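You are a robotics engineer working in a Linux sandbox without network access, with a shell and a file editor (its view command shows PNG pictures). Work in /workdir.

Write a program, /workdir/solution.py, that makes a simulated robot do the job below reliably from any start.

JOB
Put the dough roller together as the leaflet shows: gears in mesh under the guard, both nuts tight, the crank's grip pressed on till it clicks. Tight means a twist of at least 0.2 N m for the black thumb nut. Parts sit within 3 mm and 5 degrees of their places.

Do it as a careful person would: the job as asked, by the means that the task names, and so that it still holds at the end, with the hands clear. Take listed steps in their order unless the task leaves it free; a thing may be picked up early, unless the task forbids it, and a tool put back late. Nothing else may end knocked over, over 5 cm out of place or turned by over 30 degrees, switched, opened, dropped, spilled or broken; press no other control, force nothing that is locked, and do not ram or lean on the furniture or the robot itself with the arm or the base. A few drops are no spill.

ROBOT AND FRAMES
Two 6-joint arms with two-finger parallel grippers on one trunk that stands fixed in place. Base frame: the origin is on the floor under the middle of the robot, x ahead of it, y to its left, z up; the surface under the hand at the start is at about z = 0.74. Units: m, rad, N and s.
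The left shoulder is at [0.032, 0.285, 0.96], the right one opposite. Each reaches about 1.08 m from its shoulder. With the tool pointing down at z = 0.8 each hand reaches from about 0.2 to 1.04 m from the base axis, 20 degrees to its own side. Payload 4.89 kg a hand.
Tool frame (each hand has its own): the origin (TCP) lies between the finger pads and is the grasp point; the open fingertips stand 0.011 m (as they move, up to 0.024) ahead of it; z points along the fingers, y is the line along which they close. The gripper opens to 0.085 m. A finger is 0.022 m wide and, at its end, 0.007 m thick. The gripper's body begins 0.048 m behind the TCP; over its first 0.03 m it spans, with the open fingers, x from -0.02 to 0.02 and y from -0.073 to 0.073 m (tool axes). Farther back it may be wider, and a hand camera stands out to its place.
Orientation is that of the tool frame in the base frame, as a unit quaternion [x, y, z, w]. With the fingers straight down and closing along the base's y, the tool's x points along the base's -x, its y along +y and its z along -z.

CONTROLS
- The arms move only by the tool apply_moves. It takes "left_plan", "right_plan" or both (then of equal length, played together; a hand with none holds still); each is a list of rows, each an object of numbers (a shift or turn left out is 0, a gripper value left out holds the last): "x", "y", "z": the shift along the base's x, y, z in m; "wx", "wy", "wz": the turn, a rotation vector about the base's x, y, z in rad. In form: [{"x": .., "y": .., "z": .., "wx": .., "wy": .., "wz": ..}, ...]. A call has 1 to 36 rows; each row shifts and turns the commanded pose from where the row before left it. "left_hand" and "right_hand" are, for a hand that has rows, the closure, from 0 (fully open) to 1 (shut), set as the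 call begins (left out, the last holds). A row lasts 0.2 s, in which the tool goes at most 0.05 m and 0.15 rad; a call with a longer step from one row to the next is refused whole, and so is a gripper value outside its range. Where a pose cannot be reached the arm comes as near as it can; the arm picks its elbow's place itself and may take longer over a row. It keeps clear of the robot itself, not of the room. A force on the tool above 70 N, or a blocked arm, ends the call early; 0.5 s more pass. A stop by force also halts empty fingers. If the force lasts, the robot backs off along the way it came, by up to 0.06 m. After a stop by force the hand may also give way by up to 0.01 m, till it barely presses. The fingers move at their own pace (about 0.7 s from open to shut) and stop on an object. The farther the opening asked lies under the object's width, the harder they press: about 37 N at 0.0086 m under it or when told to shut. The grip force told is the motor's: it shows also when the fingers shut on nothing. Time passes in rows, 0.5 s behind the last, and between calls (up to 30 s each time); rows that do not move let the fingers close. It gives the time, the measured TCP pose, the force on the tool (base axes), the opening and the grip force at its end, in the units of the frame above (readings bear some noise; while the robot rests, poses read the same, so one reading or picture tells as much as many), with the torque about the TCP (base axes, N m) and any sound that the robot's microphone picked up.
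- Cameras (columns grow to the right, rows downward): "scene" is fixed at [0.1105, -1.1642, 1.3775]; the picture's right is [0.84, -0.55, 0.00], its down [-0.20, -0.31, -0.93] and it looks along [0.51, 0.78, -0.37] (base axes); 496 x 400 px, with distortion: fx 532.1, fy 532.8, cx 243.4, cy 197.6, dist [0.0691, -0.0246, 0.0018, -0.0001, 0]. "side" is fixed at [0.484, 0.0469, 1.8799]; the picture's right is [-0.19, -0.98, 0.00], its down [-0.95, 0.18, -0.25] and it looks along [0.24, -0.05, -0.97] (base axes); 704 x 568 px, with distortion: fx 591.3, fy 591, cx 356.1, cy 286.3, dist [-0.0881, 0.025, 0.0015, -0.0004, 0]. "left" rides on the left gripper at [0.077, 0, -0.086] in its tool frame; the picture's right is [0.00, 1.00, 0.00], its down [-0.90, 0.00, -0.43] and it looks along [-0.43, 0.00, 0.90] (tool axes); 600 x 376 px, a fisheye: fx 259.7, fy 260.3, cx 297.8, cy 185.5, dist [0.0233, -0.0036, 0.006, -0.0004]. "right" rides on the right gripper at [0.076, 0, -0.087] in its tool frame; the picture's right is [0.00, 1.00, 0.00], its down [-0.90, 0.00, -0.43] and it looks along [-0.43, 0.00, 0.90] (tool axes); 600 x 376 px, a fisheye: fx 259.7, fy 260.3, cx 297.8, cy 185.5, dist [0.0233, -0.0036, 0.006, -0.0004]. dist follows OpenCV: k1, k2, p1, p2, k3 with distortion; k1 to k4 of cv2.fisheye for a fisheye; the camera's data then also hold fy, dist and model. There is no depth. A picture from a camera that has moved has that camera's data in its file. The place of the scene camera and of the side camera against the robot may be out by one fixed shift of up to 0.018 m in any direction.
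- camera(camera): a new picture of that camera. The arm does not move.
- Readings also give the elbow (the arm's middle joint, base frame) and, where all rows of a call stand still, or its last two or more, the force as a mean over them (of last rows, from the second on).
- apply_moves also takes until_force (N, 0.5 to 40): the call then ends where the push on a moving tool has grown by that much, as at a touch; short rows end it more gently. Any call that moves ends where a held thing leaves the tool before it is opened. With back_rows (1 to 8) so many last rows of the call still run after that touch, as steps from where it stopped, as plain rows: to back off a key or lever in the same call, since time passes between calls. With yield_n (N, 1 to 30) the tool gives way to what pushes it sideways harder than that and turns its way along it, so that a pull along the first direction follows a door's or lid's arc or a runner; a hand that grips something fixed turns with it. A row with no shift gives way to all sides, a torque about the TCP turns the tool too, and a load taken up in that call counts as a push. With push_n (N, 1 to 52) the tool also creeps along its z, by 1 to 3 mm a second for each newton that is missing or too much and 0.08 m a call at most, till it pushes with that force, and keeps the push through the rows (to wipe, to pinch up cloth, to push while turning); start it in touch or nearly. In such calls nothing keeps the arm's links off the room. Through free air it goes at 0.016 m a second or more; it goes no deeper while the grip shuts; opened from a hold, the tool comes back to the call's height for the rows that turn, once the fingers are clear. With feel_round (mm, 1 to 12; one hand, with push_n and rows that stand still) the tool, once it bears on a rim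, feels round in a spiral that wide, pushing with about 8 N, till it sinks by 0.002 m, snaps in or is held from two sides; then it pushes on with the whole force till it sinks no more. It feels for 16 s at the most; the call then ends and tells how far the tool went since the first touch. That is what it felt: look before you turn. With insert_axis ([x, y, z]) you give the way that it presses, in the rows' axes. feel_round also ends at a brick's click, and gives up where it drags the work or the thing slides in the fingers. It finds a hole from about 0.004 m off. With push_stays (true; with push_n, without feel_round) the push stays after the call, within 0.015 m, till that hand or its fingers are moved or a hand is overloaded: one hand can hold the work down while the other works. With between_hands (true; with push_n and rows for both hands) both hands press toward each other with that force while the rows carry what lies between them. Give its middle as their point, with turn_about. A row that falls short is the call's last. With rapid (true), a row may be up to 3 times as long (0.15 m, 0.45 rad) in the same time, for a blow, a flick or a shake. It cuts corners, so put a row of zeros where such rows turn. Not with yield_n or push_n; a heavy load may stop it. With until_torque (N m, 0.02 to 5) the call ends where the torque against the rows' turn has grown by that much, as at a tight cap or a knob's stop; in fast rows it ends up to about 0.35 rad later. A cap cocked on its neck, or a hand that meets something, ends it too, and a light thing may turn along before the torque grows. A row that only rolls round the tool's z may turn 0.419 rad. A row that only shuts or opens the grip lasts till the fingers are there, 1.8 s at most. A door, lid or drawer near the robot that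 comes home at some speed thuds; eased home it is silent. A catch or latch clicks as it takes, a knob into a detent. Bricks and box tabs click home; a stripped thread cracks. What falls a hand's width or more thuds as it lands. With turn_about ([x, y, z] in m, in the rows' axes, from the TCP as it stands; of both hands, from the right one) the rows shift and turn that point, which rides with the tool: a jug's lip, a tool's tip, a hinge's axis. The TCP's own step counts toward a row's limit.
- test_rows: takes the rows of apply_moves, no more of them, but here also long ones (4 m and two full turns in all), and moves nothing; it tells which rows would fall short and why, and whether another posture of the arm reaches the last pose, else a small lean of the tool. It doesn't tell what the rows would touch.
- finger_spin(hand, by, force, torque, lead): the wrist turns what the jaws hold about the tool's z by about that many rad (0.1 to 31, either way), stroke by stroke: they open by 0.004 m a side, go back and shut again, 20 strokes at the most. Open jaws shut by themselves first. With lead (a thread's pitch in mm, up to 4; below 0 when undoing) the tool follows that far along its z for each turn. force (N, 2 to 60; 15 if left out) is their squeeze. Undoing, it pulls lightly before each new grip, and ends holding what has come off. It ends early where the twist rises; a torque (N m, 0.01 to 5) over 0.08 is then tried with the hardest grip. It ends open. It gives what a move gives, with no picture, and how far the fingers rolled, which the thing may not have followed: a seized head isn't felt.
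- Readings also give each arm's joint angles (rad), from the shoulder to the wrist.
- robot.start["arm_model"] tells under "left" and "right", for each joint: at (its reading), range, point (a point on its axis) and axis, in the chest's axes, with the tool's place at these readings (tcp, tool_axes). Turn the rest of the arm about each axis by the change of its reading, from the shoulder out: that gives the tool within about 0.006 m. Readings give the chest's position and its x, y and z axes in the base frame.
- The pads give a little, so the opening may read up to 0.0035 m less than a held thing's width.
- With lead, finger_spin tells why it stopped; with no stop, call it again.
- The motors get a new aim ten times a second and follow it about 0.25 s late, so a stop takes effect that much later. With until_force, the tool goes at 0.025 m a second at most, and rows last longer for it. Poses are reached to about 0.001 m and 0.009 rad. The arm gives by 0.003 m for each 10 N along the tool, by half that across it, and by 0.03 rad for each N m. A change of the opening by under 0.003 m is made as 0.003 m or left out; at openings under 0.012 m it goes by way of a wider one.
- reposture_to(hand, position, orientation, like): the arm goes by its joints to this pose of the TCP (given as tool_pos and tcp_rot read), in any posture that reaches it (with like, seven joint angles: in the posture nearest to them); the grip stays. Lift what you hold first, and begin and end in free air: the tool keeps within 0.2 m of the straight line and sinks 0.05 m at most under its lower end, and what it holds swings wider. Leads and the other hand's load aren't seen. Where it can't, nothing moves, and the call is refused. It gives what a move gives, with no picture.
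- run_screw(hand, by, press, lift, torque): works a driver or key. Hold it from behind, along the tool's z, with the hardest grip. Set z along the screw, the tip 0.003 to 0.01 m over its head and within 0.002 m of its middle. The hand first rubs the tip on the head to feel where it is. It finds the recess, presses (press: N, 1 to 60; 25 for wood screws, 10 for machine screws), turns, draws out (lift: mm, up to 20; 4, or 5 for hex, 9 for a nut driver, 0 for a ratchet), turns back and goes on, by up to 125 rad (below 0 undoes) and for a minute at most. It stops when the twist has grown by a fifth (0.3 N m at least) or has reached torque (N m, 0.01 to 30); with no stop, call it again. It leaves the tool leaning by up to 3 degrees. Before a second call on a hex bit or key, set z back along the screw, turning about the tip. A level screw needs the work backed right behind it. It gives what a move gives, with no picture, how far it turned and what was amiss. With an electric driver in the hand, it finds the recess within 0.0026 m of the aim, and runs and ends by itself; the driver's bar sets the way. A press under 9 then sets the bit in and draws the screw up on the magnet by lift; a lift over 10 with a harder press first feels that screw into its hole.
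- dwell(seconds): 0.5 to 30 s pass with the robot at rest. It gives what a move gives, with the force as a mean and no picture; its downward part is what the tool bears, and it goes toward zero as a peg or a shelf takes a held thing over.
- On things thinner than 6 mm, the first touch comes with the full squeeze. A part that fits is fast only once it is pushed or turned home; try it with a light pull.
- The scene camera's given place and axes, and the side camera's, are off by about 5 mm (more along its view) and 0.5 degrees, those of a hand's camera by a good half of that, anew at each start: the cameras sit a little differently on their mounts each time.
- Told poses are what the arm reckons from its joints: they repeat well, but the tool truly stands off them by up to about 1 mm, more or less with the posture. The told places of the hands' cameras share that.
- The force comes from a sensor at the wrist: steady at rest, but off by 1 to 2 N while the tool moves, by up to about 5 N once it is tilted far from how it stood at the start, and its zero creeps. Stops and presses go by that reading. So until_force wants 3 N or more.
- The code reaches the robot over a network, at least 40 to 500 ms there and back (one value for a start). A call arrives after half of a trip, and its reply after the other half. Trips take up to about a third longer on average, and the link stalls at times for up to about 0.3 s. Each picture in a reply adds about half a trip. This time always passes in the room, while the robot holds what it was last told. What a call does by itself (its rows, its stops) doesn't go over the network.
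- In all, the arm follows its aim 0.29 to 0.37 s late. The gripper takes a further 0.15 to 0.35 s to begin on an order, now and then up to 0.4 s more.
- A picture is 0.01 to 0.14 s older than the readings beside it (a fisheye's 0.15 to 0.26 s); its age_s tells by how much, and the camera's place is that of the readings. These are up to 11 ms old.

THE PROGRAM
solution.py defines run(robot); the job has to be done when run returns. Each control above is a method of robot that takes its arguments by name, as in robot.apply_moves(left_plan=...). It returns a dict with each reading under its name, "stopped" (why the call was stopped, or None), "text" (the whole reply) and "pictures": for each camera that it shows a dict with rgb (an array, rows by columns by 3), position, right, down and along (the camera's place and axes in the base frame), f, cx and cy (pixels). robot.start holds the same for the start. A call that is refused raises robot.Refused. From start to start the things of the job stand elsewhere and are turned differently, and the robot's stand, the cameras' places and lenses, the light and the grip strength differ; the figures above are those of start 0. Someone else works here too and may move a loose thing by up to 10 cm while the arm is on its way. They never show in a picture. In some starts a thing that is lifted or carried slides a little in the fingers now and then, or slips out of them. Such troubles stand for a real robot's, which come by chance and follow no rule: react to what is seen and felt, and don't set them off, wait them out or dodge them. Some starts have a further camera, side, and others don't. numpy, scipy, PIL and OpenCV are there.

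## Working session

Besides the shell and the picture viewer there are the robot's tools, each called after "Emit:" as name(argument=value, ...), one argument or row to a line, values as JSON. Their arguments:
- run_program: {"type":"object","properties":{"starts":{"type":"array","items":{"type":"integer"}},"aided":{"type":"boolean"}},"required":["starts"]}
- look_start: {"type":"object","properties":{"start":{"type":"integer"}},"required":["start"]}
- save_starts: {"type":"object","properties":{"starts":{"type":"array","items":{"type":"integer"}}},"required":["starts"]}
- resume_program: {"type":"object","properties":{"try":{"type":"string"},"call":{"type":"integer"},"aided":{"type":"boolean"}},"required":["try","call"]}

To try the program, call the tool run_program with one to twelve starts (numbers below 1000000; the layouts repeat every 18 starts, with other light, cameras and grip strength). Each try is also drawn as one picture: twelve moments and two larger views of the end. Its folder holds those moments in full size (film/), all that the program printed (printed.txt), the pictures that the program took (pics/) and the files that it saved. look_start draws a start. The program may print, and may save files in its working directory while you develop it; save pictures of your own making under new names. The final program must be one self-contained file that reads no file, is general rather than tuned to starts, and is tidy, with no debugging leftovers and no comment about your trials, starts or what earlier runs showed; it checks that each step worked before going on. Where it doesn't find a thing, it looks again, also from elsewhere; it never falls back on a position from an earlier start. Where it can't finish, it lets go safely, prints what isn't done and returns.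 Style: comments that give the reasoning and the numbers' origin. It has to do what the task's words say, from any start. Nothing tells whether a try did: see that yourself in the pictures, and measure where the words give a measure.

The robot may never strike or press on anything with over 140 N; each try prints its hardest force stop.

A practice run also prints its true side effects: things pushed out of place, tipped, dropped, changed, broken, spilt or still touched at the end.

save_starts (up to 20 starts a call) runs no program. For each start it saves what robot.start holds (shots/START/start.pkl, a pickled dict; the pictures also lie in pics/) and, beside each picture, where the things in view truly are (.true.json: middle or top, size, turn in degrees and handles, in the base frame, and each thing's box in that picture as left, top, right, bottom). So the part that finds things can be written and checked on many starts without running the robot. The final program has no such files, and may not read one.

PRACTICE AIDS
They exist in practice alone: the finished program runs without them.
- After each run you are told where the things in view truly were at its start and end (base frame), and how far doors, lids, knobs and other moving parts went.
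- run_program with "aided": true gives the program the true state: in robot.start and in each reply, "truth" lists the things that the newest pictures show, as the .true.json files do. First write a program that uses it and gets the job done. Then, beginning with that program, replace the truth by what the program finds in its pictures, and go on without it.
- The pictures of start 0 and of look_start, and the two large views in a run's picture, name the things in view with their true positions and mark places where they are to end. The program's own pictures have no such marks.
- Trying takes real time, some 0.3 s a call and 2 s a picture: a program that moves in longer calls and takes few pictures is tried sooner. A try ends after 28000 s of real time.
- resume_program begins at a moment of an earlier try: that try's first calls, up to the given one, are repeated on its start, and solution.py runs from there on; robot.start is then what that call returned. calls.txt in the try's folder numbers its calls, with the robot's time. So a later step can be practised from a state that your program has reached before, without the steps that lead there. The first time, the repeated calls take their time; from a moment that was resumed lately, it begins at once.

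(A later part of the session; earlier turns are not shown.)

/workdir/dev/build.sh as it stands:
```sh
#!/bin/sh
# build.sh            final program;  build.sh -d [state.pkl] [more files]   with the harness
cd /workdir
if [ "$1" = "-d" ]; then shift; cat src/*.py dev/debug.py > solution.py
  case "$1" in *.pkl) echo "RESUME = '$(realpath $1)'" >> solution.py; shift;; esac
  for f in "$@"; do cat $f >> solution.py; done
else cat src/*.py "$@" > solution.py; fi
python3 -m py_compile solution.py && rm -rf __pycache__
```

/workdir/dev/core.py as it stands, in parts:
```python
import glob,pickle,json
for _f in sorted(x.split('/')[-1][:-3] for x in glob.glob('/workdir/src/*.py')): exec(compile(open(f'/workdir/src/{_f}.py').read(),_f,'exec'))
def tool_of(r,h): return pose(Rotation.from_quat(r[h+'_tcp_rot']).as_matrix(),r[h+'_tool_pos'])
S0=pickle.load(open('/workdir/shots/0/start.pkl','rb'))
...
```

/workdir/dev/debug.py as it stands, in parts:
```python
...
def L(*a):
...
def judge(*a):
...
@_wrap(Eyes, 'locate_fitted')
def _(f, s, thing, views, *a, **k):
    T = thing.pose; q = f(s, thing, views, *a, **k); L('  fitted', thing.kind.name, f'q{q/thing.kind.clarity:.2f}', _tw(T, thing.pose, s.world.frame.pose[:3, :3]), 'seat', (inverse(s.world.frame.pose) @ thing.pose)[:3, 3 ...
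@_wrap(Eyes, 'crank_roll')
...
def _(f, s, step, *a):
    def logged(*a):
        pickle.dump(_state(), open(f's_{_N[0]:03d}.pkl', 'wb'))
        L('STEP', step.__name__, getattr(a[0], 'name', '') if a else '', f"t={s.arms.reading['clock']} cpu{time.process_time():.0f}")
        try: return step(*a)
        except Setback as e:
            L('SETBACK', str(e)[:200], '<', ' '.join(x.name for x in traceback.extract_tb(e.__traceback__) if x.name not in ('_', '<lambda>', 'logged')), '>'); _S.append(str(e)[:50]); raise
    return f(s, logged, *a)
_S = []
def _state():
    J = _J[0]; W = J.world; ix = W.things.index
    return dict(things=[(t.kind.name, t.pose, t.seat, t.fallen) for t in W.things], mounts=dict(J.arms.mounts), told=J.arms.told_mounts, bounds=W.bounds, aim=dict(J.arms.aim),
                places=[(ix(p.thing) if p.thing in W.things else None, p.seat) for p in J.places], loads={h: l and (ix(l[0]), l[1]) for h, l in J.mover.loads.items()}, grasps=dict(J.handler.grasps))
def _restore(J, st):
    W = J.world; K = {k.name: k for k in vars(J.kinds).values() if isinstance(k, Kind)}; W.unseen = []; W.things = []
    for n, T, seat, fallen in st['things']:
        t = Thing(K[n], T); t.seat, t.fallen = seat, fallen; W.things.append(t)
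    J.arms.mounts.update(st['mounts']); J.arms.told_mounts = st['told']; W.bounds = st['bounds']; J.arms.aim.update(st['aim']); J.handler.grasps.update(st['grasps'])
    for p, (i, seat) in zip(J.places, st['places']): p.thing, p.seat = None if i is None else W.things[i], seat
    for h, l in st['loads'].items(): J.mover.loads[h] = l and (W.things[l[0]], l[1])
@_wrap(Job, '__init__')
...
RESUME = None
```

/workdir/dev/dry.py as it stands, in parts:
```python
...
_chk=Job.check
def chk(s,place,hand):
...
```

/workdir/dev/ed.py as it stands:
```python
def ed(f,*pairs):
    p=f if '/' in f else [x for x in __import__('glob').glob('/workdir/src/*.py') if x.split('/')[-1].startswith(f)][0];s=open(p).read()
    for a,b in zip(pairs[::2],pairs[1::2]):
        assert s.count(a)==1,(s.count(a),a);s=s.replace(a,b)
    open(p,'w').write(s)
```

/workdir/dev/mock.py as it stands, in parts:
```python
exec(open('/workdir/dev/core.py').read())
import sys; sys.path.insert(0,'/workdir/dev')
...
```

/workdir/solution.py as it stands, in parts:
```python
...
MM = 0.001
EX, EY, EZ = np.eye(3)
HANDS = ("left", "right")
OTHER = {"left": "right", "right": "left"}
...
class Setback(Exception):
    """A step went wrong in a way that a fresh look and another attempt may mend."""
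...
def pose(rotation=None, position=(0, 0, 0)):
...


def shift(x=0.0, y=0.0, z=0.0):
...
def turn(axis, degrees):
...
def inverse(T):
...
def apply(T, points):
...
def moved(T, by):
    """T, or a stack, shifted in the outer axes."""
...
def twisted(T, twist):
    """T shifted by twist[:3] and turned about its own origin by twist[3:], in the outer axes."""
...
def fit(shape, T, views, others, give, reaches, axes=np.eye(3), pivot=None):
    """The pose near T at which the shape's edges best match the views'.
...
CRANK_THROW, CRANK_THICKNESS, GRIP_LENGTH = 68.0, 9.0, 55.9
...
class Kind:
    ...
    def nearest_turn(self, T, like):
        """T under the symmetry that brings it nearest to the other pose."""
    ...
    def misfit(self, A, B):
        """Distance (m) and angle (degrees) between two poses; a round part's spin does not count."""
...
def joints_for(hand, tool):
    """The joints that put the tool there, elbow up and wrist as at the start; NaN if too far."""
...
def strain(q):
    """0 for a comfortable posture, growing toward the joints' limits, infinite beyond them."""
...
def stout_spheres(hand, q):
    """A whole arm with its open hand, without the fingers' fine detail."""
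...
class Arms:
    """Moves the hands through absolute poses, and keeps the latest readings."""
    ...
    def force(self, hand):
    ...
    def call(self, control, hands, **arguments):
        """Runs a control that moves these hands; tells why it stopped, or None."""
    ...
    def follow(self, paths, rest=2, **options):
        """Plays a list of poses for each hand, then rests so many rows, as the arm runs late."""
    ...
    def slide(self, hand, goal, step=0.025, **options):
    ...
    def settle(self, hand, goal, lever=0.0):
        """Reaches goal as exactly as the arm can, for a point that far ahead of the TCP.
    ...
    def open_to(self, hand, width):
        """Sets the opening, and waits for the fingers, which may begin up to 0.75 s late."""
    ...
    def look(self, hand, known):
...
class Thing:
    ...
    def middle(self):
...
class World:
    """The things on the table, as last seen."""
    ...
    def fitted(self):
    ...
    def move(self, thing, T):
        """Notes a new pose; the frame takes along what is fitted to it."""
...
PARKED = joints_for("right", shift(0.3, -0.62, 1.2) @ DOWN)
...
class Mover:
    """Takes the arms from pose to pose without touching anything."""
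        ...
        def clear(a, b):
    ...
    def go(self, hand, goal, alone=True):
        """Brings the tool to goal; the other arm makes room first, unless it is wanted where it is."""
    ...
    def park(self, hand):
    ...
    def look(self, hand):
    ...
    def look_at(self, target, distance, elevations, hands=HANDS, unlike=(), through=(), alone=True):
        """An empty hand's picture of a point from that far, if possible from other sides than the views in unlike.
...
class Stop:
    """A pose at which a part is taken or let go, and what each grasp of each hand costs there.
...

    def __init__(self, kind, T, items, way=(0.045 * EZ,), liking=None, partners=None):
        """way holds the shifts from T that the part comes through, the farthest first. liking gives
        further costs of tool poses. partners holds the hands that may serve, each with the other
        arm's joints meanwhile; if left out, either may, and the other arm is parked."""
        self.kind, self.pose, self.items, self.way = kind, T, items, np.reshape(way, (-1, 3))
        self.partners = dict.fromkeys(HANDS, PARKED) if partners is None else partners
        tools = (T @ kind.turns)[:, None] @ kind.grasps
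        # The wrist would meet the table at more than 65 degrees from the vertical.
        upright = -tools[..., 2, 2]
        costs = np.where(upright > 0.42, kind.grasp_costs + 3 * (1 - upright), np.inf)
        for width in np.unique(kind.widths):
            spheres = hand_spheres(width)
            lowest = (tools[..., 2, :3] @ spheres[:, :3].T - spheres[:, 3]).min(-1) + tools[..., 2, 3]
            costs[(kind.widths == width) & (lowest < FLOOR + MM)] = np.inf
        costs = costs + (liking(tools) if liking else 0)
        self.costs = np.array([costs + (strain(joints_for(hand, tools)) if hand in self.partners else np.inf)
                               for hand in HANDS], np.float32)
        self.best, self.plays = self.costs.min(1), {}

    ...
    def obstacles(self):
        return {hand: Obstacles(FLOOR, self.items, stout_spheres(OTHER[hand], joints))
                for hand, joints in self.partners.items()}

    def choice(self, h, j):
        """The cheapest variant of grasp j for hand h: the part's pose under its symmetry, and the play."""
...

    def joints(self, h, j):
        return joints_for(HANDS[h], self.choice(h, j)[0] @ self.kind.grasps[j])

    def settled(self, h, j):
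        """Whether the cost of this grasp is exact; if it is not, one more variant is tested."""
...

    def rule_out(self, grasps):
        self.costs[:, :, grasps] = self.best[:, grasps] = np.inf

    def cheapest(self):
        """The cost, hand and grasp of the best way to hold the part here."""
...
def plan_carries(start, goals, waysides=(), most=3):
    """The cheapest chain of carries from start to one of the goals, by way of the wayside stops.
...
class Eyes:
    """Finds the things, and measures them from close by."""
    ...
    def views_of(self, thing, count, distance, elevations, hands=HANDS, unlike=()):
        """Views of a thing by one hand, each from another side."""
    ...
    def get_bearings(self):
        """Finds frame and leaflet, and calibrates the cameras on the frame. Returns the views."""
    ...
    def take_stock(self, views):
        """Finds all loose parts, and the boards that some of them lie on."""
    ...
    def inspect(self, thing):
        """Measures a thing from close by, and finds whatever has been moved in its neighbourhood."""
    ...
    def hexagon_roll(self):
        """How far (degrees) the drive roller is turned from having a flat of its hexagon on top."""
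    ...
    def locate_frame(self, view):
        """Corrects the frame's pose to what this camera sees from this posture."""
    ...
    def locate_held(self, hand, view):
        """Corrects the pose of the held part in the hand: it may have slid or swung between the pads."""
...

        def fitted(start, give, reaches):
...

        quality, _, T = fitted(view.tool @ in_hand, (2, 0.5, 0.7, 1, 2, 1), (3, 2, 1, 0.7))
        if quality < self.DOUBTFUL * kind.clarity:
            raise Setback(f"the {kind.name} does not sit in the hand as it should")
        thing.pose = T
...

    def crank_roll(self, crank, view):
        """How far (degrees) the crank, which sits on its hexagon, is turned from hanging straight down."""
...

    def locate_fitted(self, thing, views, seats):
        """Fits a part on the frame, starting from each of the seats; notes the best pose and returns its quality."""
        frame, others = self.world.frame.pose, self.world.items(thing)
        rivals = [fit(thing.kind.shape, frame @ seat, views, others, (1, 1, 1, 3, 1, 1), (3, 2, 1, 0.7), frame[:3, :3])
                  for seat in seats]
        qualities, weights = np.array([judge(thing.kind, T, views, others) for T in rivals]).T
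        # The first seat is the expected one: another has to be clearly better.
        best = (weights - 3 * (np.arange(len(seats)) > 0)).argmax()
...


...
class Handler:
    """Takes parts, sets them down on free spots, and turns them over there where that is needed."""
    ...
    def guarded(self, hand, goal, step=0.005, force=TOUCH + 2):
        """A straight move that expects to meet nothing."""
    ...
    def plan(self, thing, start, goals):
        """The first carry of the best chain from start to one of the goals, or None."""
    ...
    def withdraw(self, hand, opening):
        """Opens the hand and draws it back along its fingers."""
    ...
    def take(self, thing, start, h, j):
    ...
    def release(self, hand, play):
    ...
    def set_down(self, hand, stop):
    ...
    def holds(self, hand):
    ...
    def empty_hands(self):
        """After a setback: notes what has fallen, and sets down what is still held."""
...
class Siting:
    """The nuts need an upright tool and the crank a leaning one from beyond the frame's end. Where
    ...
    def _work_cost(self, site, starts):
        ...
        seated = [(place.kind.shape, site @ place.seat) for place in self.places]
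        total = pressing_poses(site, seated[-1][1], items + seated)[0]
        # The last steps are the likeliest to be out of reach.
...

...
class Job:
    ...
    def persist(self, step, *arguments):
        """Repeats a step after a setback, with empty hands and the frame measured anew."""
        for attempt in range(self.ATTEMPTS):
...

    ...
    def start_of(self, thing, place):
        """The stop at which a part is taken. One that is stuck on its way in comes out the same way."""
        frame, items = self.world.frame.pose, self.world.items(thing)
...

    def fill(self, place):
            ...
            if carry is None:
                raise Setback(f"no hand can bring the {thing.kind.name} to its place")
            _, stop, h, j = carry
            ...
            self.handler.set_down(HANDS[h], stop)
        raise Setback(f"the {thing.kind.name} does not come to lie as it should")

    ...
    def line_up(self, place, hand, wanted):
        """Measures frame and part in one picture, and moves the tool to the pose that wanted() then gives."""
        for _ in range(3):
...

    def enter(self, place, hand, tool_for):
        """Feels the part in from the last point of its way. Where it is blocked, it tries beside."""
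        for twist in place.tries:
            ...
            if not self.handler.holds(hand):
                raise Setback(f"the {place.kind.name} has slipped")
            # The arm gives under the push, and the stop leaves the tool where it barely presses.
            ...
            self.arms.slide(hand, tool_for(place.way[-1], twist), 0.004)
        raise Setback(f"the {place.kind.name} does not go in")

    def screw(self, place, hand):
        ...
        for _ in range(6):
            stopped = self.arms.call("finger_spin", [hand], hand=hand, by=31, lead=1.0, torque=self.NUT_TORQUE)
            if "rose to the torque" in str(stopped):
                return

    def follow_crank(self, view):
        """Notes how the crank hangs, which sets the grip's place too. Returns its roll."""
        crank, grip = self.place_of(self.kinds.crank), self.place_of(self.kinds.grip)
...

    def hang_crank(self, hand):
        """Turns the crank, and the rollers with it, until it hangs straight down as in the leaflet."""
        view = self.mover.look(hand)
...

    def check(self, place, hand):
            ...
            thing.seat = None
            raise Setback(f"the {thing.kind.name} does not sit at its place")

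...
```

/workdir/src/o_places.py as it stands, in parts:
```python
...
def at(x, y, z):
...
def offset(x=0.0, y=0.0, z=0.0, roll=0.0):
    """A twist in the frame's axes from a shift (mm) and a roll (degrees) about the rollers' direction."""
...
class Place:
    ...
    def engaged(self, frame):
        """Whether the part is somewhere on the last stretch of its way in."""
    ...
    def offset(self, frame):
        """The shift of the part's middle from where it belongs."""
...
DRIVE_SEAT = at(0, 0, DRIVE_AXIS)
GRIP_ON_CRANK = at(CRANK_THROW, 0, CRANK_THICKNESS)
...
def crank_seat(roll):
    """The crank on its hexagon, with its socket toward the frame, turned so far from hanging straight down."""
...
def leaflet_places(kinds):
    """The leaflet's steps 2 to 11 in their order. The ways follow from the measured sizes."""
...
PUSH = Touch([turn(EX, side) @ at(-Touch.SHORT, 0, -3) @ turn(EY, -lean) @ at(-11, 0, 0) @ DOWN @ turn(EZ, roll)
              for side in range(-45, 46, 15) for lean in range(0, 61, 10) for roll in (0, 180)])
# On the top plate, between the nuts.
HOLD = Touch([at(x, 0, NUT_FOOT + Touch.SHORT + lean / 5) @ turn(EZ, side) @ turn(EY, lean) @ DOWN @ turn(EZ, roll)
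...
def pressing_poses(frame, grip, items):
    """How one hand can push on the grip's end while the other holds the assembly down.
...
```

```bash
cd /workdir && cat > src/q_job.py <<'E'


# ---------------------------------------------------------------------------------------------
# The job
# ---------------------------------------------------------------------------------------------

class Job:
    ATTEMPTS = 6
    # The push (N) at which a loose fit counts as blocked or as seated. Parts slide in the fingers at 19 N.
    SEATING_FORCE = 8.0
    # Half as much again as the job asks for, as the wrist's reading errs by some hundredths (N m).
    NUT_TORQUE = 0.3
    # The whole machine begins to slide over the table at about this push (N).
    PRESSING_FORCE = 30.0
    # How far a part may be from its seat: what the job allows, less the error of the measurement.
    SEAT_DISTANCE, SEAT_ANGLE = 2.5 * MM, 4.0

    def __init__(self, robot):
        self.arms, self.world = Arms(robot), World()
        self.kinds, self.mover = self.world.kinds, Mover(self.arms, self.world)
        self.eyes = Eyes(self.arms, self.world, self.mover)
        self.handler = Handler(self.arms, self.world, self.mover, self.eyes)
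        self.places = leaflet_places(self.kinds)
        self.crank_place, self.grip_place = self.places[-2:]

    @property
    def clicked(self):
        """The grip is the only part that snaps."""
        return any("snap" in sound or "click" in sound for sound in self.arms.sounds)

    def undone(self):
        return [place.name for place in self.places if not place.filled] + ["the grip's click"] * (not self.clicked)

    def work(self):
        self.prepare()
        self.persist(Siting(self.handler, self.places).arrange)
        for place in self.places:
            self.persist(self.do, place)
        self.persist(self.review)

    def finish(self):
        """Sets down what is still held, and takes the hands clear."""
        with contextlib.suppress(Setback):
            self.handler.empty_hands()
        for hand in HANDS:
            with contextlib.suppress(Setback):
                self.mover.park(hand)

    def persist(self, step, *arguments):
        """Repeats a step after a setback, with empty hands and the frame measured anew."""
        for attempt in range(self.ATTEMPTS):
            try:
                if attempt:
                    self.handler.empty_hands()
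                    self.eyes.inspect(self.world.frame)
                return step(*arguments)
            except Setback:
                if attempt == self.ATTEMPTS - 1:
                    raise

    def prepare(self):
        for hand in HANDS:
            rise = max(0, Eyes.SURVEY_HEIGHT - self.arms.aim[hand][2, 3])
            self.arms.slide(hand, moved(self.arms.aim[hand], rise * EZ), 0.04)
        self.eyes.take_stock(self.eyes.get_bearings())

    def do(self, place):
        """One step of the leaflet, from wherever an earlier attempt has left it."""
        self.check(place, [] if place.filled else [self.mover.look(self.fill(place))])
        if place is self.grip_place and not self.clicked:
            self.check(place, [self.mover.look(self.press_grip())])
            if not self.clicked:
                raise Setback("the grip has not clicked")

    def review(self):
        """A last look at the parts that the top plate does not lock in."""
        views = self.eyes.views_of(self.world.frame, 3, 0.33, (40, 60))
        for place in self.places[[place.kind for place in self.places].index(self.kinds.guard):]:
            if place.filled:
                self.check(place, views)
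            else:
                self.do(place)

    def start_of(self, thing, place):
        """The stop at which a part is taken. One that is stuck on its way in comes out the same way."""
        frame, items = self.world.frame.pose, self.world.items(thing)
        if thing is place.thing and place.engaged(frame):
            return Stop(thing.kind, thing.pose, items, (place.way - place.offset(frame)) @ frame[:3, :3].T)
        return Stop(thing.kind, thing.pose, items)

    def fill(self, place):
        """Brings a part to its place, setting it down and taking it anew if need be. Returns the last hand."""
        world = self.world
        if place is self.crank_place and not place.engaged(world.frame.pose):
            # The drive roller turns by some degrees as it settles into its seats.
            place.seat = crank_seat(self.eyes.hexagon_roll())
        if place.thing is None:
            goal = place.stop(world.frame.pose, world.items())
            place.thing = min((thing for thing in world.loose if thing.kind is place.kind),
                              key=lambda thing: plan_carries(self.start_of(thing, place), [goal])[0])
        thing = place.thing
        for _ in range(5):
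            self.eyes.inspect(thing)
            start, goal = self.start_of(thing, place), place.stop(world.frame.pose, world.items(thing))
            carry = self.handler.plan(thing, start, [goal])
            if carry is None:
                raise Setback(f"no hand can bring the {thing.kind.name} to its place")
            _, stop, h, j = carry
            self.handler.take(thing, start, h, j)
            if stop is goal:
                self.fit_in(place, HANDS[h], *goal.choice(h, j))
                return HANDS[h]
            self.handler.set_down(HANDS[h], stop)
        raise Setback(f"the {thing.kind.name} does not come to lie as it should")

    def fit_in(self, place, hand, target, play):
        """Lines the held part up by sight, puts it home and lets go."""
        # The variant of the seat, under the part's symmetry, that the plan chose.
        variant = inverse(self.world.frame.pose @ place.seat) @ target

        def tool_for(off, twist=offset()):
            seat = moved(twisted(place.seat, twist), off)
            return self.world.frame.pose @ seat @ variant @ inverse(self.mover.loads[hand][1])

        self.mover.go(hand, tool_for(place.way[0]))
        try:
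            self.line_up(place, hand, lambda: tool_for(place.way[0]))
            self.handler.guarded(hand, tool_for(place.way[1]))
            self.enter(place, hand, tool_for)
        except Setback:
            if self.handler.holds(hand):
                depth = (self.arms.aim[hand] - tool_for(0))[:3, 3] @ self.world.frame.pose[:3, :3] @ place.out
                for off in place.way[::-1]:
                    if off @ place.out > depth:
                        self.arms.slide(hand, tool_for(off), 0.005)
            raise
        if place.kind is self.kinds.nut:
            self.screw(place, hand)
        if place is self.crank_place:
            self.hang_crank(hand)
        self.handler.release(hand, play)
        place.thing.seat = inverse(self.world.frame.pose) @ place.thing.pose

    def line_up(self, place, hand, wanted):
        """Measures frame and part in one picture, and moves the tool to the pose that wanted() then gives."""
        for _ in range(3):
            view = self.mover.look(hand)
            self.eyes.locate_frame(view)
            self.eyes.locate_held(hand, view)
            if place is self.grip_place:
                self.follow_crank(view)
            corners = apply(self.mover.loads[hand][1], place.kind.shape.corners)
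            miss = np.abs(apply(wanted(), corners) - apply(view.tool, corners)).max()
            stopped = miss > 0.25 * MM and self.arms.settle(hand, wanted(), corners[:, 2].max())
            if stopped:
                raise Setback(stopped)
            if miss < 2 * MM:
                return

    def enter(self, place, hand, tool_for):
        """Feels the part in from the last point of its way. Where it is blocked, it tries beside."""
        for twist in place.tries:
            self.line_up(place, hand, lambda: tool_for(place.way[-1], twist))
            self.arms.slide(hand, tool_for(-3 * MM * place.out, twist), 1.5 * MM, until_force=self.SEATING_FORCE)
            if not self.handler.holds(hand):
                raise Setback(f"the {place.kind.name} has slipped")
            # The arm gives under the push, and the stop leaves the tool where it barely presses.
            short = (self.arms.tool(hand) - tool_for(0, twist))[:3, 3] @ self.world.frame.pose[:3, :3] @ place.out
            L('  enter', twist[:4] * 1e3, round(short * 1e3, 1))  #DBG
            if short < place.rest + self.SEAT_DISTANCE:
                return
            self.arms.slide(hand, tool_for(place.way[-1], twist), 0.004)
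        raise Setback(f"the {place.kind.name} does not go in")

    def screw(self, place, hand):
        """Runs a nut down its stud until it is tight. One call of the control makes up to five turns."""
        for _ in range(6):
            stopped = self.arms.call("finger_spin", [hand], hand=hand, by=31, lead=1.0, torque=self.NUT_TORQUE)
            L('  screw', (inverse(self.world.frame.pose @ place.seat) @ self.arms.tool(hand) @ self.mover.loads[hand][1])[:3, 3] * 1e3)  #DBG
            if "rose to the torque" in str(stopped):
                break
        self.mover.loads[hand] = place.thing, inverse(self.arms.tool(hand)) @ self.world.frame.pose @ place.seat

    def follow_crank(self, view):
        """Notes how the crank hangs, which sets the grip's place too. Returns its roll."""
        crank, grip = self.crank_place, self.grip_place
        roll = self.eyes.crank_roll(crank.thing, view)
        crank.seat, grip.seat = crank_seat(roll), crank_seat(roll) @ GRIP_ON_CRANK
        self.world.move(crank.thing, self.world.frame.pose @ crank.seat)
        return roll

    def hang_crank(self, hand):
        """Turns the crank, and the rollers with it, until it hangs straight down as in the leaflet."""
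        view = self.mover.look(hand)
        self.eyes.locate_frame(view)
        roll = self.follow_crank(view)
        crank, tool, axis = self.crank_place.thing, self.arms.aim[hand], self.world.frame.pose @ DRIVE_SEAT
        self.mover.loads[hand] = crank, inverse(view.tool) @ crank.pose
        if abs(roll) > 1.5:
            # The shaft rolls up its seat by some degrees before it slides, and would roll back by as much.
            beyond = -roll - 7 * np.sign(roll)
            turns = np.r_[np.linspace(0, beyond, 15), np.linspace(beyond, -roll, 4)]
            self.arms.follow({hand: [axis @ turn(EX, by) @ inverse(axis) @ tool for by in turns]})

    def check(self, place, views):
        """Makes sure that a part sits at its place: in one of the views, or else in one from elsewhere."""
        thing, frame, expected, quality = place.thing, self.world.frame, place.thing.seat, 0
        # The grip stands proud until it has been pressed on.
        allowed = self.SEAT_DISTANCE + place.rest * (place is self.grip_place and not self.clicked)
        views, sightings = list(views), []
        for count in range(len(views) + 3):
            if count == len(views):
                views.append(self.eyes.view_of_fitted(thing, views))
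            self.eyes.locate_frame(views[count])
            if place in (self.crank_place, self.grip_place):
                self.follow_crank(views[count])
            seat = thing.kind.nearest_turn(place.seat, expected)
            seats = [moved(seat, up * place.out) for up in np.arange(0, place.way[-1] @ place.out, 3 * MM)]
            quality = self.eyes.locate_fitted(thing, views[count], seats) / thing.kind.clarity
            distance, angle = thing.kind.misfit(thing.seat, place.seat)
            if quality > Eyes.DOUBTFUL and distance < allowed and angle < self.SEAT_ANGLE:
                return
            sightings.append((quality, thing.seat))
            self.world.move(thing, frame.pose @ expected)
        quality, seat = max(sightings, key=lambda sighting: sighting[0])
        thing.pose, thing.seat, thing.fallen = frame.pose @ seat, None, quality < Eyes.LIKELY
        raise Setback(f"the {thing.kind.name} does not sit at its place")

    def press_grip(self):
        """Pushes on the grip's end with the shut fingertips, as their friction may be too weak for
        the fit, in small steps until it has clicked. Returns the hand."""
        arms, frame = self.arms, self.world.frame.pose
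        stop = pressing_stop(frame, self.grip_place.thing.pose, self.world.items())
        cost, h, j = stop.cheapest()
        if not np.isfinite(cost):
            raise Setback("no hand can push on the grip")
        hand, tool, inward = HANDS[h], stop.pose @ PUSH.grasps[j], frame[:3, 0]
        before = moved(tool, stop.way[0])
        self.mover.park(OTHER[hand])
        arms.open_to(hand, 0)
        self.mover.go(hand, before @ shift(z=-Stop.RUN_IN))
        try:
            self.handler.guarded(hand, before)
            idle = arms.force(hand)
            arms.slide(hand, moved(tool, 0.016 * inward), 1.5 * MM, until_force=6)
            # Each step adds about 3 N. Two more follow the click, to take the grip fully home.
            extra = 2
            for _ in range(16):
                L('  push', round((idle - arms.force(hand)) @ inward, 1), (arms.tool(hand) - tool)[:3, 3] @ frame[:3, :3] * 1e3, self.clicked)  #DBG
                extra -= self.clicked
                if extra < 0 or (idle - arms.force(hand)) @ inward > self.PRESSING_FORCE:
                    break
                arms.slide(hand, moved(arms.aim[hand], 1.2 * MM * inward))
        finally:
            arms.slide(hand, before, 0.004)
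            self.handler.withdraw(hand, 0.05)
        return hand


def run(robot):
    job = Job(robot)
    try:
        job.work()
    except Setback as setback:
        print(f"Stopped: {setback}. Not done: {', '.join(job.undone()) or 'the last look at the whole'}.")
    else:
        print("The dough roller is put together.")
    finally:
        job.finish()
E
python3 - <<'E'
exec(open('/workdir/dev/ed.py').read())
s=open('/workdir/src/o_places.py').read()
a=s.index('# On the top plate, between the nuts.')
s=s[:a].rstrip('\n')+'''


def pressing_stop(frame, grip, items):
    return Stop(PUSH, pose(frame[:3, :3], apply(grip, GRIP_LENGTH * MM * EZ)), items, [-0.012 * frame[:3, 0]])
'''
open('/workdir/src/o_places.py','w').write(s)
ed('p_','pressing_poses(site, seated[-1][1], items + seated)[0]','pressing_stop(site, seated[-1][1], items + seated).cheapest()[0]')
ed('l_','''liking=None, partners=None):
        """way holds the shifts from T that the part comes through, the farthest first. liking gives
        further costs of tool poses. partners holds the hands that may serve, each with the other
        arm's joints meanwhile; if left out, either may, and the other arm is parked."""''','''liking=None):
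        """way holds the shifts from T that the part comes through, the farthest first. liking gives
        further costs of tool poses. The other arm is parked meanwhile."""''',
'''        self.partners = dict.fromkeys(HANDS, PARKED) if partners is None else partners
''','',
'''np.array([costs + (strain(joints_for(hand, tools)) if hand in self.partners else np.inf)
                               for hand in HANDS], np.float32)''','''np.array([costs + strain(joints_for(hand, tools)) for hand in HANDS], np.float32)''',
'''stout_spheres(OTHER[hand], joints))
                for hand, joints in self.partners.items()}''','''stout_spheres(OTHER[hand], PARKED)) for hand in HANDS}''',
'''    def joints(self, h, j):
        return joints_for(HANDS[h], self.choice(h, j)[0] @ self.kind.grasps[j])

''','','''    def rule_out(self, grasps):
        self.costs[:, :, grasps] = self.best[:, grasps] = np.inf

''','')
ed('m_','''    def locate_fitted(self, thing, views, seats):
        """Fits a part on the frame, starting from each of the seats; notes the best pose and returns its quality."""
        frame, others = self.world.frame.pose, self.world.items(thing)
        rivals = [fit(thing.kind.shape, frame @ seat, views, others, (1, 1, 1, 3, 1, 1), (3, 2, 1, 0.7), frame[:3, :3])
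                  for seat in seats]
        qualities, weights = np.array([judge(thing.kind, T, views, others) for T in rivals]).T
''','''    def view_of_fitted(self, thing, unlike):
        """A close view of the uppermost piece of a fitted part, from another side than the views in unlike."""
        corners = apply(thing.pose, thing.kind.shape.corners)
        target = np.r_[thing.middle[:2], corners[:, 2].max()]
        return self.mover.look_at(target, 0.24, (35, 55, 75), unlike=unlike, through=[thing])

    def locate_fitted(self, thing, view, seats):
        """Fits a part on the frame, starting from each of the seats; notes the best pose and returns its quality."""
        frame, others = self.world.frame.pose, self.world.items(thing)
        rivals = [fit(thing.kind.shape, frame @ seat, [view], others, (1, 1, 1, 3, 1, 1), (3, 2, 1, 0.7), frame[:3, :3])
                  for seat in seats]
        qualities, weights = np.array([judge(thing.kind, T, [view], others) for T in rivals]).T
''',
'''        quality, _, T = fitted(view.tool @ in_hand, (2, 0.5, 0.7, 1, 2, 1), (3, 2, 1, 0.7))
''','''        quality, weight, T = fitted(view.tool @ in_hand, (2, 0.5, 0.7, 1, 2, 1), (3, 2, 1, 0.7))
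        about = shift(*apply(in_hand, pads))
        slid = max((fitted(view.tool @ about @ at(x, 0, z) @ turn(EY, swing) @ inverse(about) @ in_hand,
                           (3, 0.5, 3, 1, 6, 1), (4, 3, 2, 1, 0.7))
                    for x, z, swing in itertools.product((-6, 0, 6), (0, 5, 10), (-10, 0, 10))), key=lambda found: found[1])
        # With more freedom a fit is always a little better; that alone does not show a slide.
        if slid[1] > weight + 3 + 0.15 * abs(weight):
            L('  SLID', round(weight, 1), round(slid[1], 1))  #DBG
            quality, weight, T = slid
''')
s=open('/workdir/dev/debug.py').read()
s=s.replace("def _(f, s, thing, views, *a, **k):\n    T = thing.pose; q = f(s, thing, views, *a, **k)","def _(f, s, thing, view, seats):\n    views = [view]; T = s.world.frame.pose @ seats[0]; q = f(s, thing, view, seats)")
s=s.replace("""    return f(s, logged, *a)
""","""    if RESUME and a and a[0].filled and a[0] is not s.grip_place: return
    return f(s, logged, *a)
""")
open('/workdir/dev/debug.py','w').write(s)
s=open('/workdir/dev/build.sh').read()
s=s.replace('else cat src/*.py "$@" > solution.py; fi','else cat src/*.py "$@" | grep -v "#DBG" > solution.py; fi')
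open('/workdir/dev/build.sh','w').write(s)
s=open('/workdir/dev/core.py').read()
s=s.replace("import glob,pickle,json\n","import glob,pickle,json\nL=lambda *a:None\n")
open('/workdir/dev/core.py','w').write(s)
E
dev/build.sh -d; cat dev/dry.py; cat dev/mock.py | head -60
```

```text
src=open('/workdir/dev/plan.py').read();exec(src[:src.index("if __name__")])
import traceback
Eyes.measure=lambda *a,**k:True
Eyes._gone=lambda *a:False
Eyes.locate_frame=lambda *a:None
Eyes.locate_held=lambda *a:None
Eyes.locate_fitted=lambda *a:1.
Job.screw=lambda s,p,h,*a:s.arms.slide(h,s.arms.aim[h]@shift(z=-.002))
fit_roll=lambda k,T,*a:T
_grab=Handler.grab;LOG=[]
def grab(s,hand,thing,grasp,width,play,alone=True):
    s.arms.robot.stopw=width;_grab(s,hand,thing,grasp,width,play,alone)
    t=s.arms.tool(hand);LOG.append(f'{thing.kind.name.split()[-1][:3]}:{hand[0]}{np.degrees(np.arccos(-t[2,2]*.99999)):.0f}'+'n'*(play<.005))
Handler.grab=grab
_am=Mock.apply_moves
def am(s,**k):
    for h in HANDS:
        if k.get(h+'_hand')==1: k[h+'_hand']=1-s.stopw/.085
    return _am(s,**k)
Mock.apply_moves=am
_rel=Handler.release
def rel(s,hand,play):
    LOG[-1]+=f'>{np.degrees(np.arccos(-s.arms.tool(hand)[2,2]*.99999)):.0f}'+'n'*(play<.005);_rel(s,hand,play)
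Handler.release=rel
Job.prepare=lambda s:None
Job.ATTEMPTS=1
_chk=Job.check
def chk(s,place,hand):
    th=place.thing;th.pose=th.kind.nearest_turn(s.world.frame.pose@place.seat,th.pose);_chk(s,place,hand)
Job.check=chk
if __name__=='__main__':
  for s in map(int,sys.argv[1:]):
    t0=time.time();r,J=mockjob(s);LOG.clear()
    try: J.work()
    except Setback as e: LOG.append('FAIL '+str(e)+' '+' '.join(f.name for f in traceback.extract_tb(e.__traceback__)[3:]))
    print(s,r.calls,r.pics,f'{r.rows/5:.0f}s cpu{time.time()-t0:.0f}',*LOG)
exec(open('/workdir/dev/core.py').read())
import sys; sys.path.insert(0,'/workdir/dev')
from truth import things as truth_things
class Mock:
    class Refused(Exception): pass
    def __init__(s,n):
        s.start=pickle.load(open(f'/workdir/shots/{n}/start.pkl','rb')); s.T={h:tool_of(s.start,h) for h in HANDS}; s.w={h:.085 for h in HANDS}
        s.rows=0; s.calls=0; s.pics=0; s.start['truth']=truth_things(n)
    def reading(s):
        r={'stopped':None,'text':''}
        for h in HANDS:
            r[h+'_tool_pos']=s.T[h][:3,3].copy(); r[h+'_tcp_rot']=Rotation.from_matrix(s.T[h][:3,:3]).as_quat(); r[h+'_grip_width']=s.w[h]; r[h+'_wrist_force']=np.zeros(3); r[h+'_moment']=np.zeros(3)
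            r[h+'_joint angles']=np.insert(joints_for(h,s.T[h]),2,0)
        return r
    def apply_moves(s,**k):
        s.calls+=1
        for h in HANDS:
            if h+'_hand' in k: s.w[h]=.085*(1-k[h+'_hand'])
            for row in k.get(h+'_plan',[]):
                t=np.array([row[a] for a in('x','y','z','wx','wy','wz')])
                assert np.linalg.norm(t[:3])<=.05 and np.linalg.norm(t[3:])<=.15,t
                s.T[h]=twisted(s.T[h],t)
                assert np.isfinite(joints_for(h,s.T[h])).all()
        s.rows+=max(len(k.get(h+'_plan',[])) for h in HANDS)
        return s.reading()
    def camera(s,camera):
        s.pics+=1;p=dict(s.start['pictures'][camera]); C=s.T[camera]@CAMERA_ON_TOOL
        p.update(position=C[:3,3],right=C[:3,0],down=C[:3,1],along=C[:3,2]); return {'pictures':{camera:p}}
```

```bash
cd /workdir && python3 - <<'E'
exec(open('/workdir/dev/ed.py').read())
ed('q_','''        self.crank_place, self.grip_place = self.places[-2:]

    @property
    def clicked(self):
        """The grip is the only part that snaps."""
        return any("snap" in sound or "click" in sound for sound in self.arms.sounds)

    def undone(self):
        return [place.name for place in self.places if not place.filled] + ["the grip's click"] * (not self.clicked)
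''','''        self.crank_place, self.grip_place = self.places[-2:]
        self.tight_nuts = []

    def fast(self, place):
        """Whether a part needs no more screwing or pressing. The grip is the only one that snaps."""
        if place is self.grip_place:
            return any("snap" in sound or "click" in sound for sound in self.arms.sounds)
        return place.kind is not self.kinds.nut or place in self.tight_nuts

    def undone(self):
        return [place.name + " (not fast)" * place.filled for place in self.places
                if not (place.filled and self.fast(place))]
''','''        if place is self.grip_place and not self.clicked:
            self.check(place, [self.mover.look(self.press_grip())])
            if not self.clicked:
                raise Setback("the grip has not clicked")
''','''        if not self.fast(place):
            self.check(place, [self.mover.look(self.press_grip() if place is self.grip_place else self.tighten(place))])
        if not self.fast(place):
            raise Setback(f"the {place.kind.name} is not fast")
''','''            if "rose to the torque" in str(stopped):
                break
        self.mover.loads[hand] = place.thing, inverse(self.arms.tool(hand)) @ self.world.frame.pose @ place.seat
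''','''            if "rose to the torque" in str(stopped):
                self.tight_nuts.append(place)
            if stopped:
                break
        self.mover.loads[hand] = place.thing, inverse(self.arms.tool(hand)) @ self.world.frame.pose @ place.seat

    def tighten(self, place):
        """Goes on with a nut that is on its stud but not yet tight. Returns the hand."""
        nut = place.thing
        stop = Stop(nut.kind, nut.pose, self.world.items(nut), (), functools.partial(place.liking, self.world.frame.pose))
        cost, h, j = stop.cheapest()
        if not np.isfinite(cost):
            raise Setback("no hand can turn the nut")
        self.handler.take(nut, stop, h, j)
        self.screw(place, HANDS[h])
        self.handler.release(HANDS[h], stop.choice(h, j)[1])
        return HANDS[h]
''','''        # The grip stands proud until it has been pressed on.
        allowed = self.SEAT_DISTANCE + place.rest * (place is self.grip_place and not self.clicked)
''','''        allowed = self.SEAT_DISTANCE + (0 if self.fast(place) else place.rest)
''',"* 1e3, self.clicked)  #DBG","* 1e3, self.fast(self.grip_place))  #DBG","extra -= self.clicked","extra -= self.fast(self.grip_place)",
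"thing, frame, expected, quality = place.thing, self.world.frame, place.thing.seat, 0","thing, frame, expected = place.thing, self.world.frame, place.thing.seat")
s=open('/workdir/dev/debug.py').read()
s=s.replace("if RESUME and a and a[0].filled and a[0] is not s.grip_place: return","if RESUME and a and a[0].filled and s.fast(a[0]): return")
s=s.replace("grasps=dict(J.handler.grasps))","grasps=dict(J.handler.grasps), tight=[J.places.index(p) for p in J.tight_nuts], sounds=list(J.arms.sounds))")
s=s.replace("    for h, l in st['loads']","    J.tight_nuts = [J.places[k] for k in st.get('tight', (8, 9))]; J.arms.sounds = st.get('sounds', [])\n    for h, l in st['loads']")
open('/workdir/dev/debug.py','w').write(s)
s=open('/workdir/dev/dry.py').read()
s=s.replace("Job.screw=lambda s,p,h,*a:s.arms.slide(h,s.arms.aim[h]@shift(z=-.002))","Job.screw=lambda s,p,h,*a:(s.arms.slide(h,s.arms.aim[h]@shift(z=-.002)),s.tight_nuts.append(p))\nEyes.crank_roll=lambda *a:0.\n_hr=Eyes.hexagon_roll\nEyes.hexagon_roll=lambda s:_hr(s)*0\n_pg=Job.press_grip\ndef pg(s):\n    h=_pg(s);s.arms.sounds.append('snap');LOG.append(f'push:{h[0]}{np.degrees(np.arccos(-s.arms.tool(h)[2,2]*.99999)):.0f}');return h\nJob.press_grip=pg")
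s=s.replace("""def chk(s,place,hand):
    th=place.thing;th.pose=th.kind.nearest_turn(s.world.frame.pose@place.seat,th.pose);_chk(s,place,hand)""","""def chk(s,place,views):
    th=place.thing;s.world.move(th,th.kind.nearest_turn(s.world.frame.pose@place.seat,th.pose));_chk(s,place,views)""")
open('/workdir/dev/dry.py','w').write(s)
E
dev/build.sh -d; (python3 dev/dry.py 1 2 3 5 & python3 dev/dry.py 6 8 0 17; wait) 2>&1 | cut -c1-400
```

```text
1 248 92 651s cpu14 rol:l8>8 blo:l0>0 blo:r30>30 rol:l8>8 kee:l0>0 kee:l15>15 gua:r0>0 pla:r0>0 nut:l0>0 nut:l0>0 tab:r0>0 tab:r0>0 cra:l30>60 gri:l4>0 push:l0
2 268 96 709s cpu12 rol:l8>8 blo:l0>0 blo:r15>15 rol:l8>8 kee:r0>0 kee:r15>15 gua:r15>15 pla:r0>0 nut:l0>0 nut:l0>0 tab:r0>0 tab:l30>30 tab:l0>0 cra:r30>60 gri:r4>0 push:r0
3 304 106 795s cpu14 fra:l10 fra:r0 rol:r8>8 blo:l0>0 blo:l0>0 rol:r8>8 kee:l0>0 kee:r15>15 gua:l0>0 pla:l0>0 nut:r0>0 nut:l0>0 nut:r30>30 nut:l0>0 tab:l0>0 tab:l0>0 cra:r30>60 gri:r4>0 push:l0
5 270 96 705s cpu14 rol:r15>15 blo:l0>0 blo:l0>0 rol:l8>8 kee:l0>0 kee:l15>15 gua:r30>60 gua:r0>0 pla:l0>0 nut:l0>0 nut:l0>0 tab:r0>0 tab:r0>0 cra:r30>60 gri:l4>0 push:l0
6 279 98 729s cpu13 fra:l0 fra:r10 rol:l8>8 blo:r0>0 blo:r0>0 rol:l8>8 kee:l0>0 kee:l15>15 gua:r15>15 pla:l0>0 nut:l0>0 nut:l0>0 tab:l15>15 tab:r15>15 cra:l30>60 gri:l4>0 push:l0
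8 267 96 717s cpu15 rol:l8>8 blo:l0>0 blo:r0>0 rol:l8>8 kee:r0>0 kee:l15>15 gua:l0>0 pla:l0>0 nut:l0>0 nut:l15>15 nut:l0>0 tab:l0>0 tab:l0>0 cra:l45>45 gri:r4>0 push:r0
0 229 90 625s cpu13 fra:l10 fra:r20 rol:l8>8 blo:r0>0 blo:l0>0 rol:l8>8 kee:r0>0 kee:r15>15 gua:r0>0 pla:r0>0 nut:r0>0 nut:l0>0 tab:r0>0 tab:r0>0 cra:l30>60 FAIL no hand can bring the crank grip to its place do fill
17 215 81 596s cpu15 rol:l8>8 blo:l0>0 blo:l0>0 rol:l8>8 kee:l0>0 kee:l15>15 gua:r0>0 pla:l0>0 nut:r0>0 nut:l15>15 nut:l0>0 tab:l0>0 tab:r0>0 FAIL no hand can bring the crank to its place do fill
```

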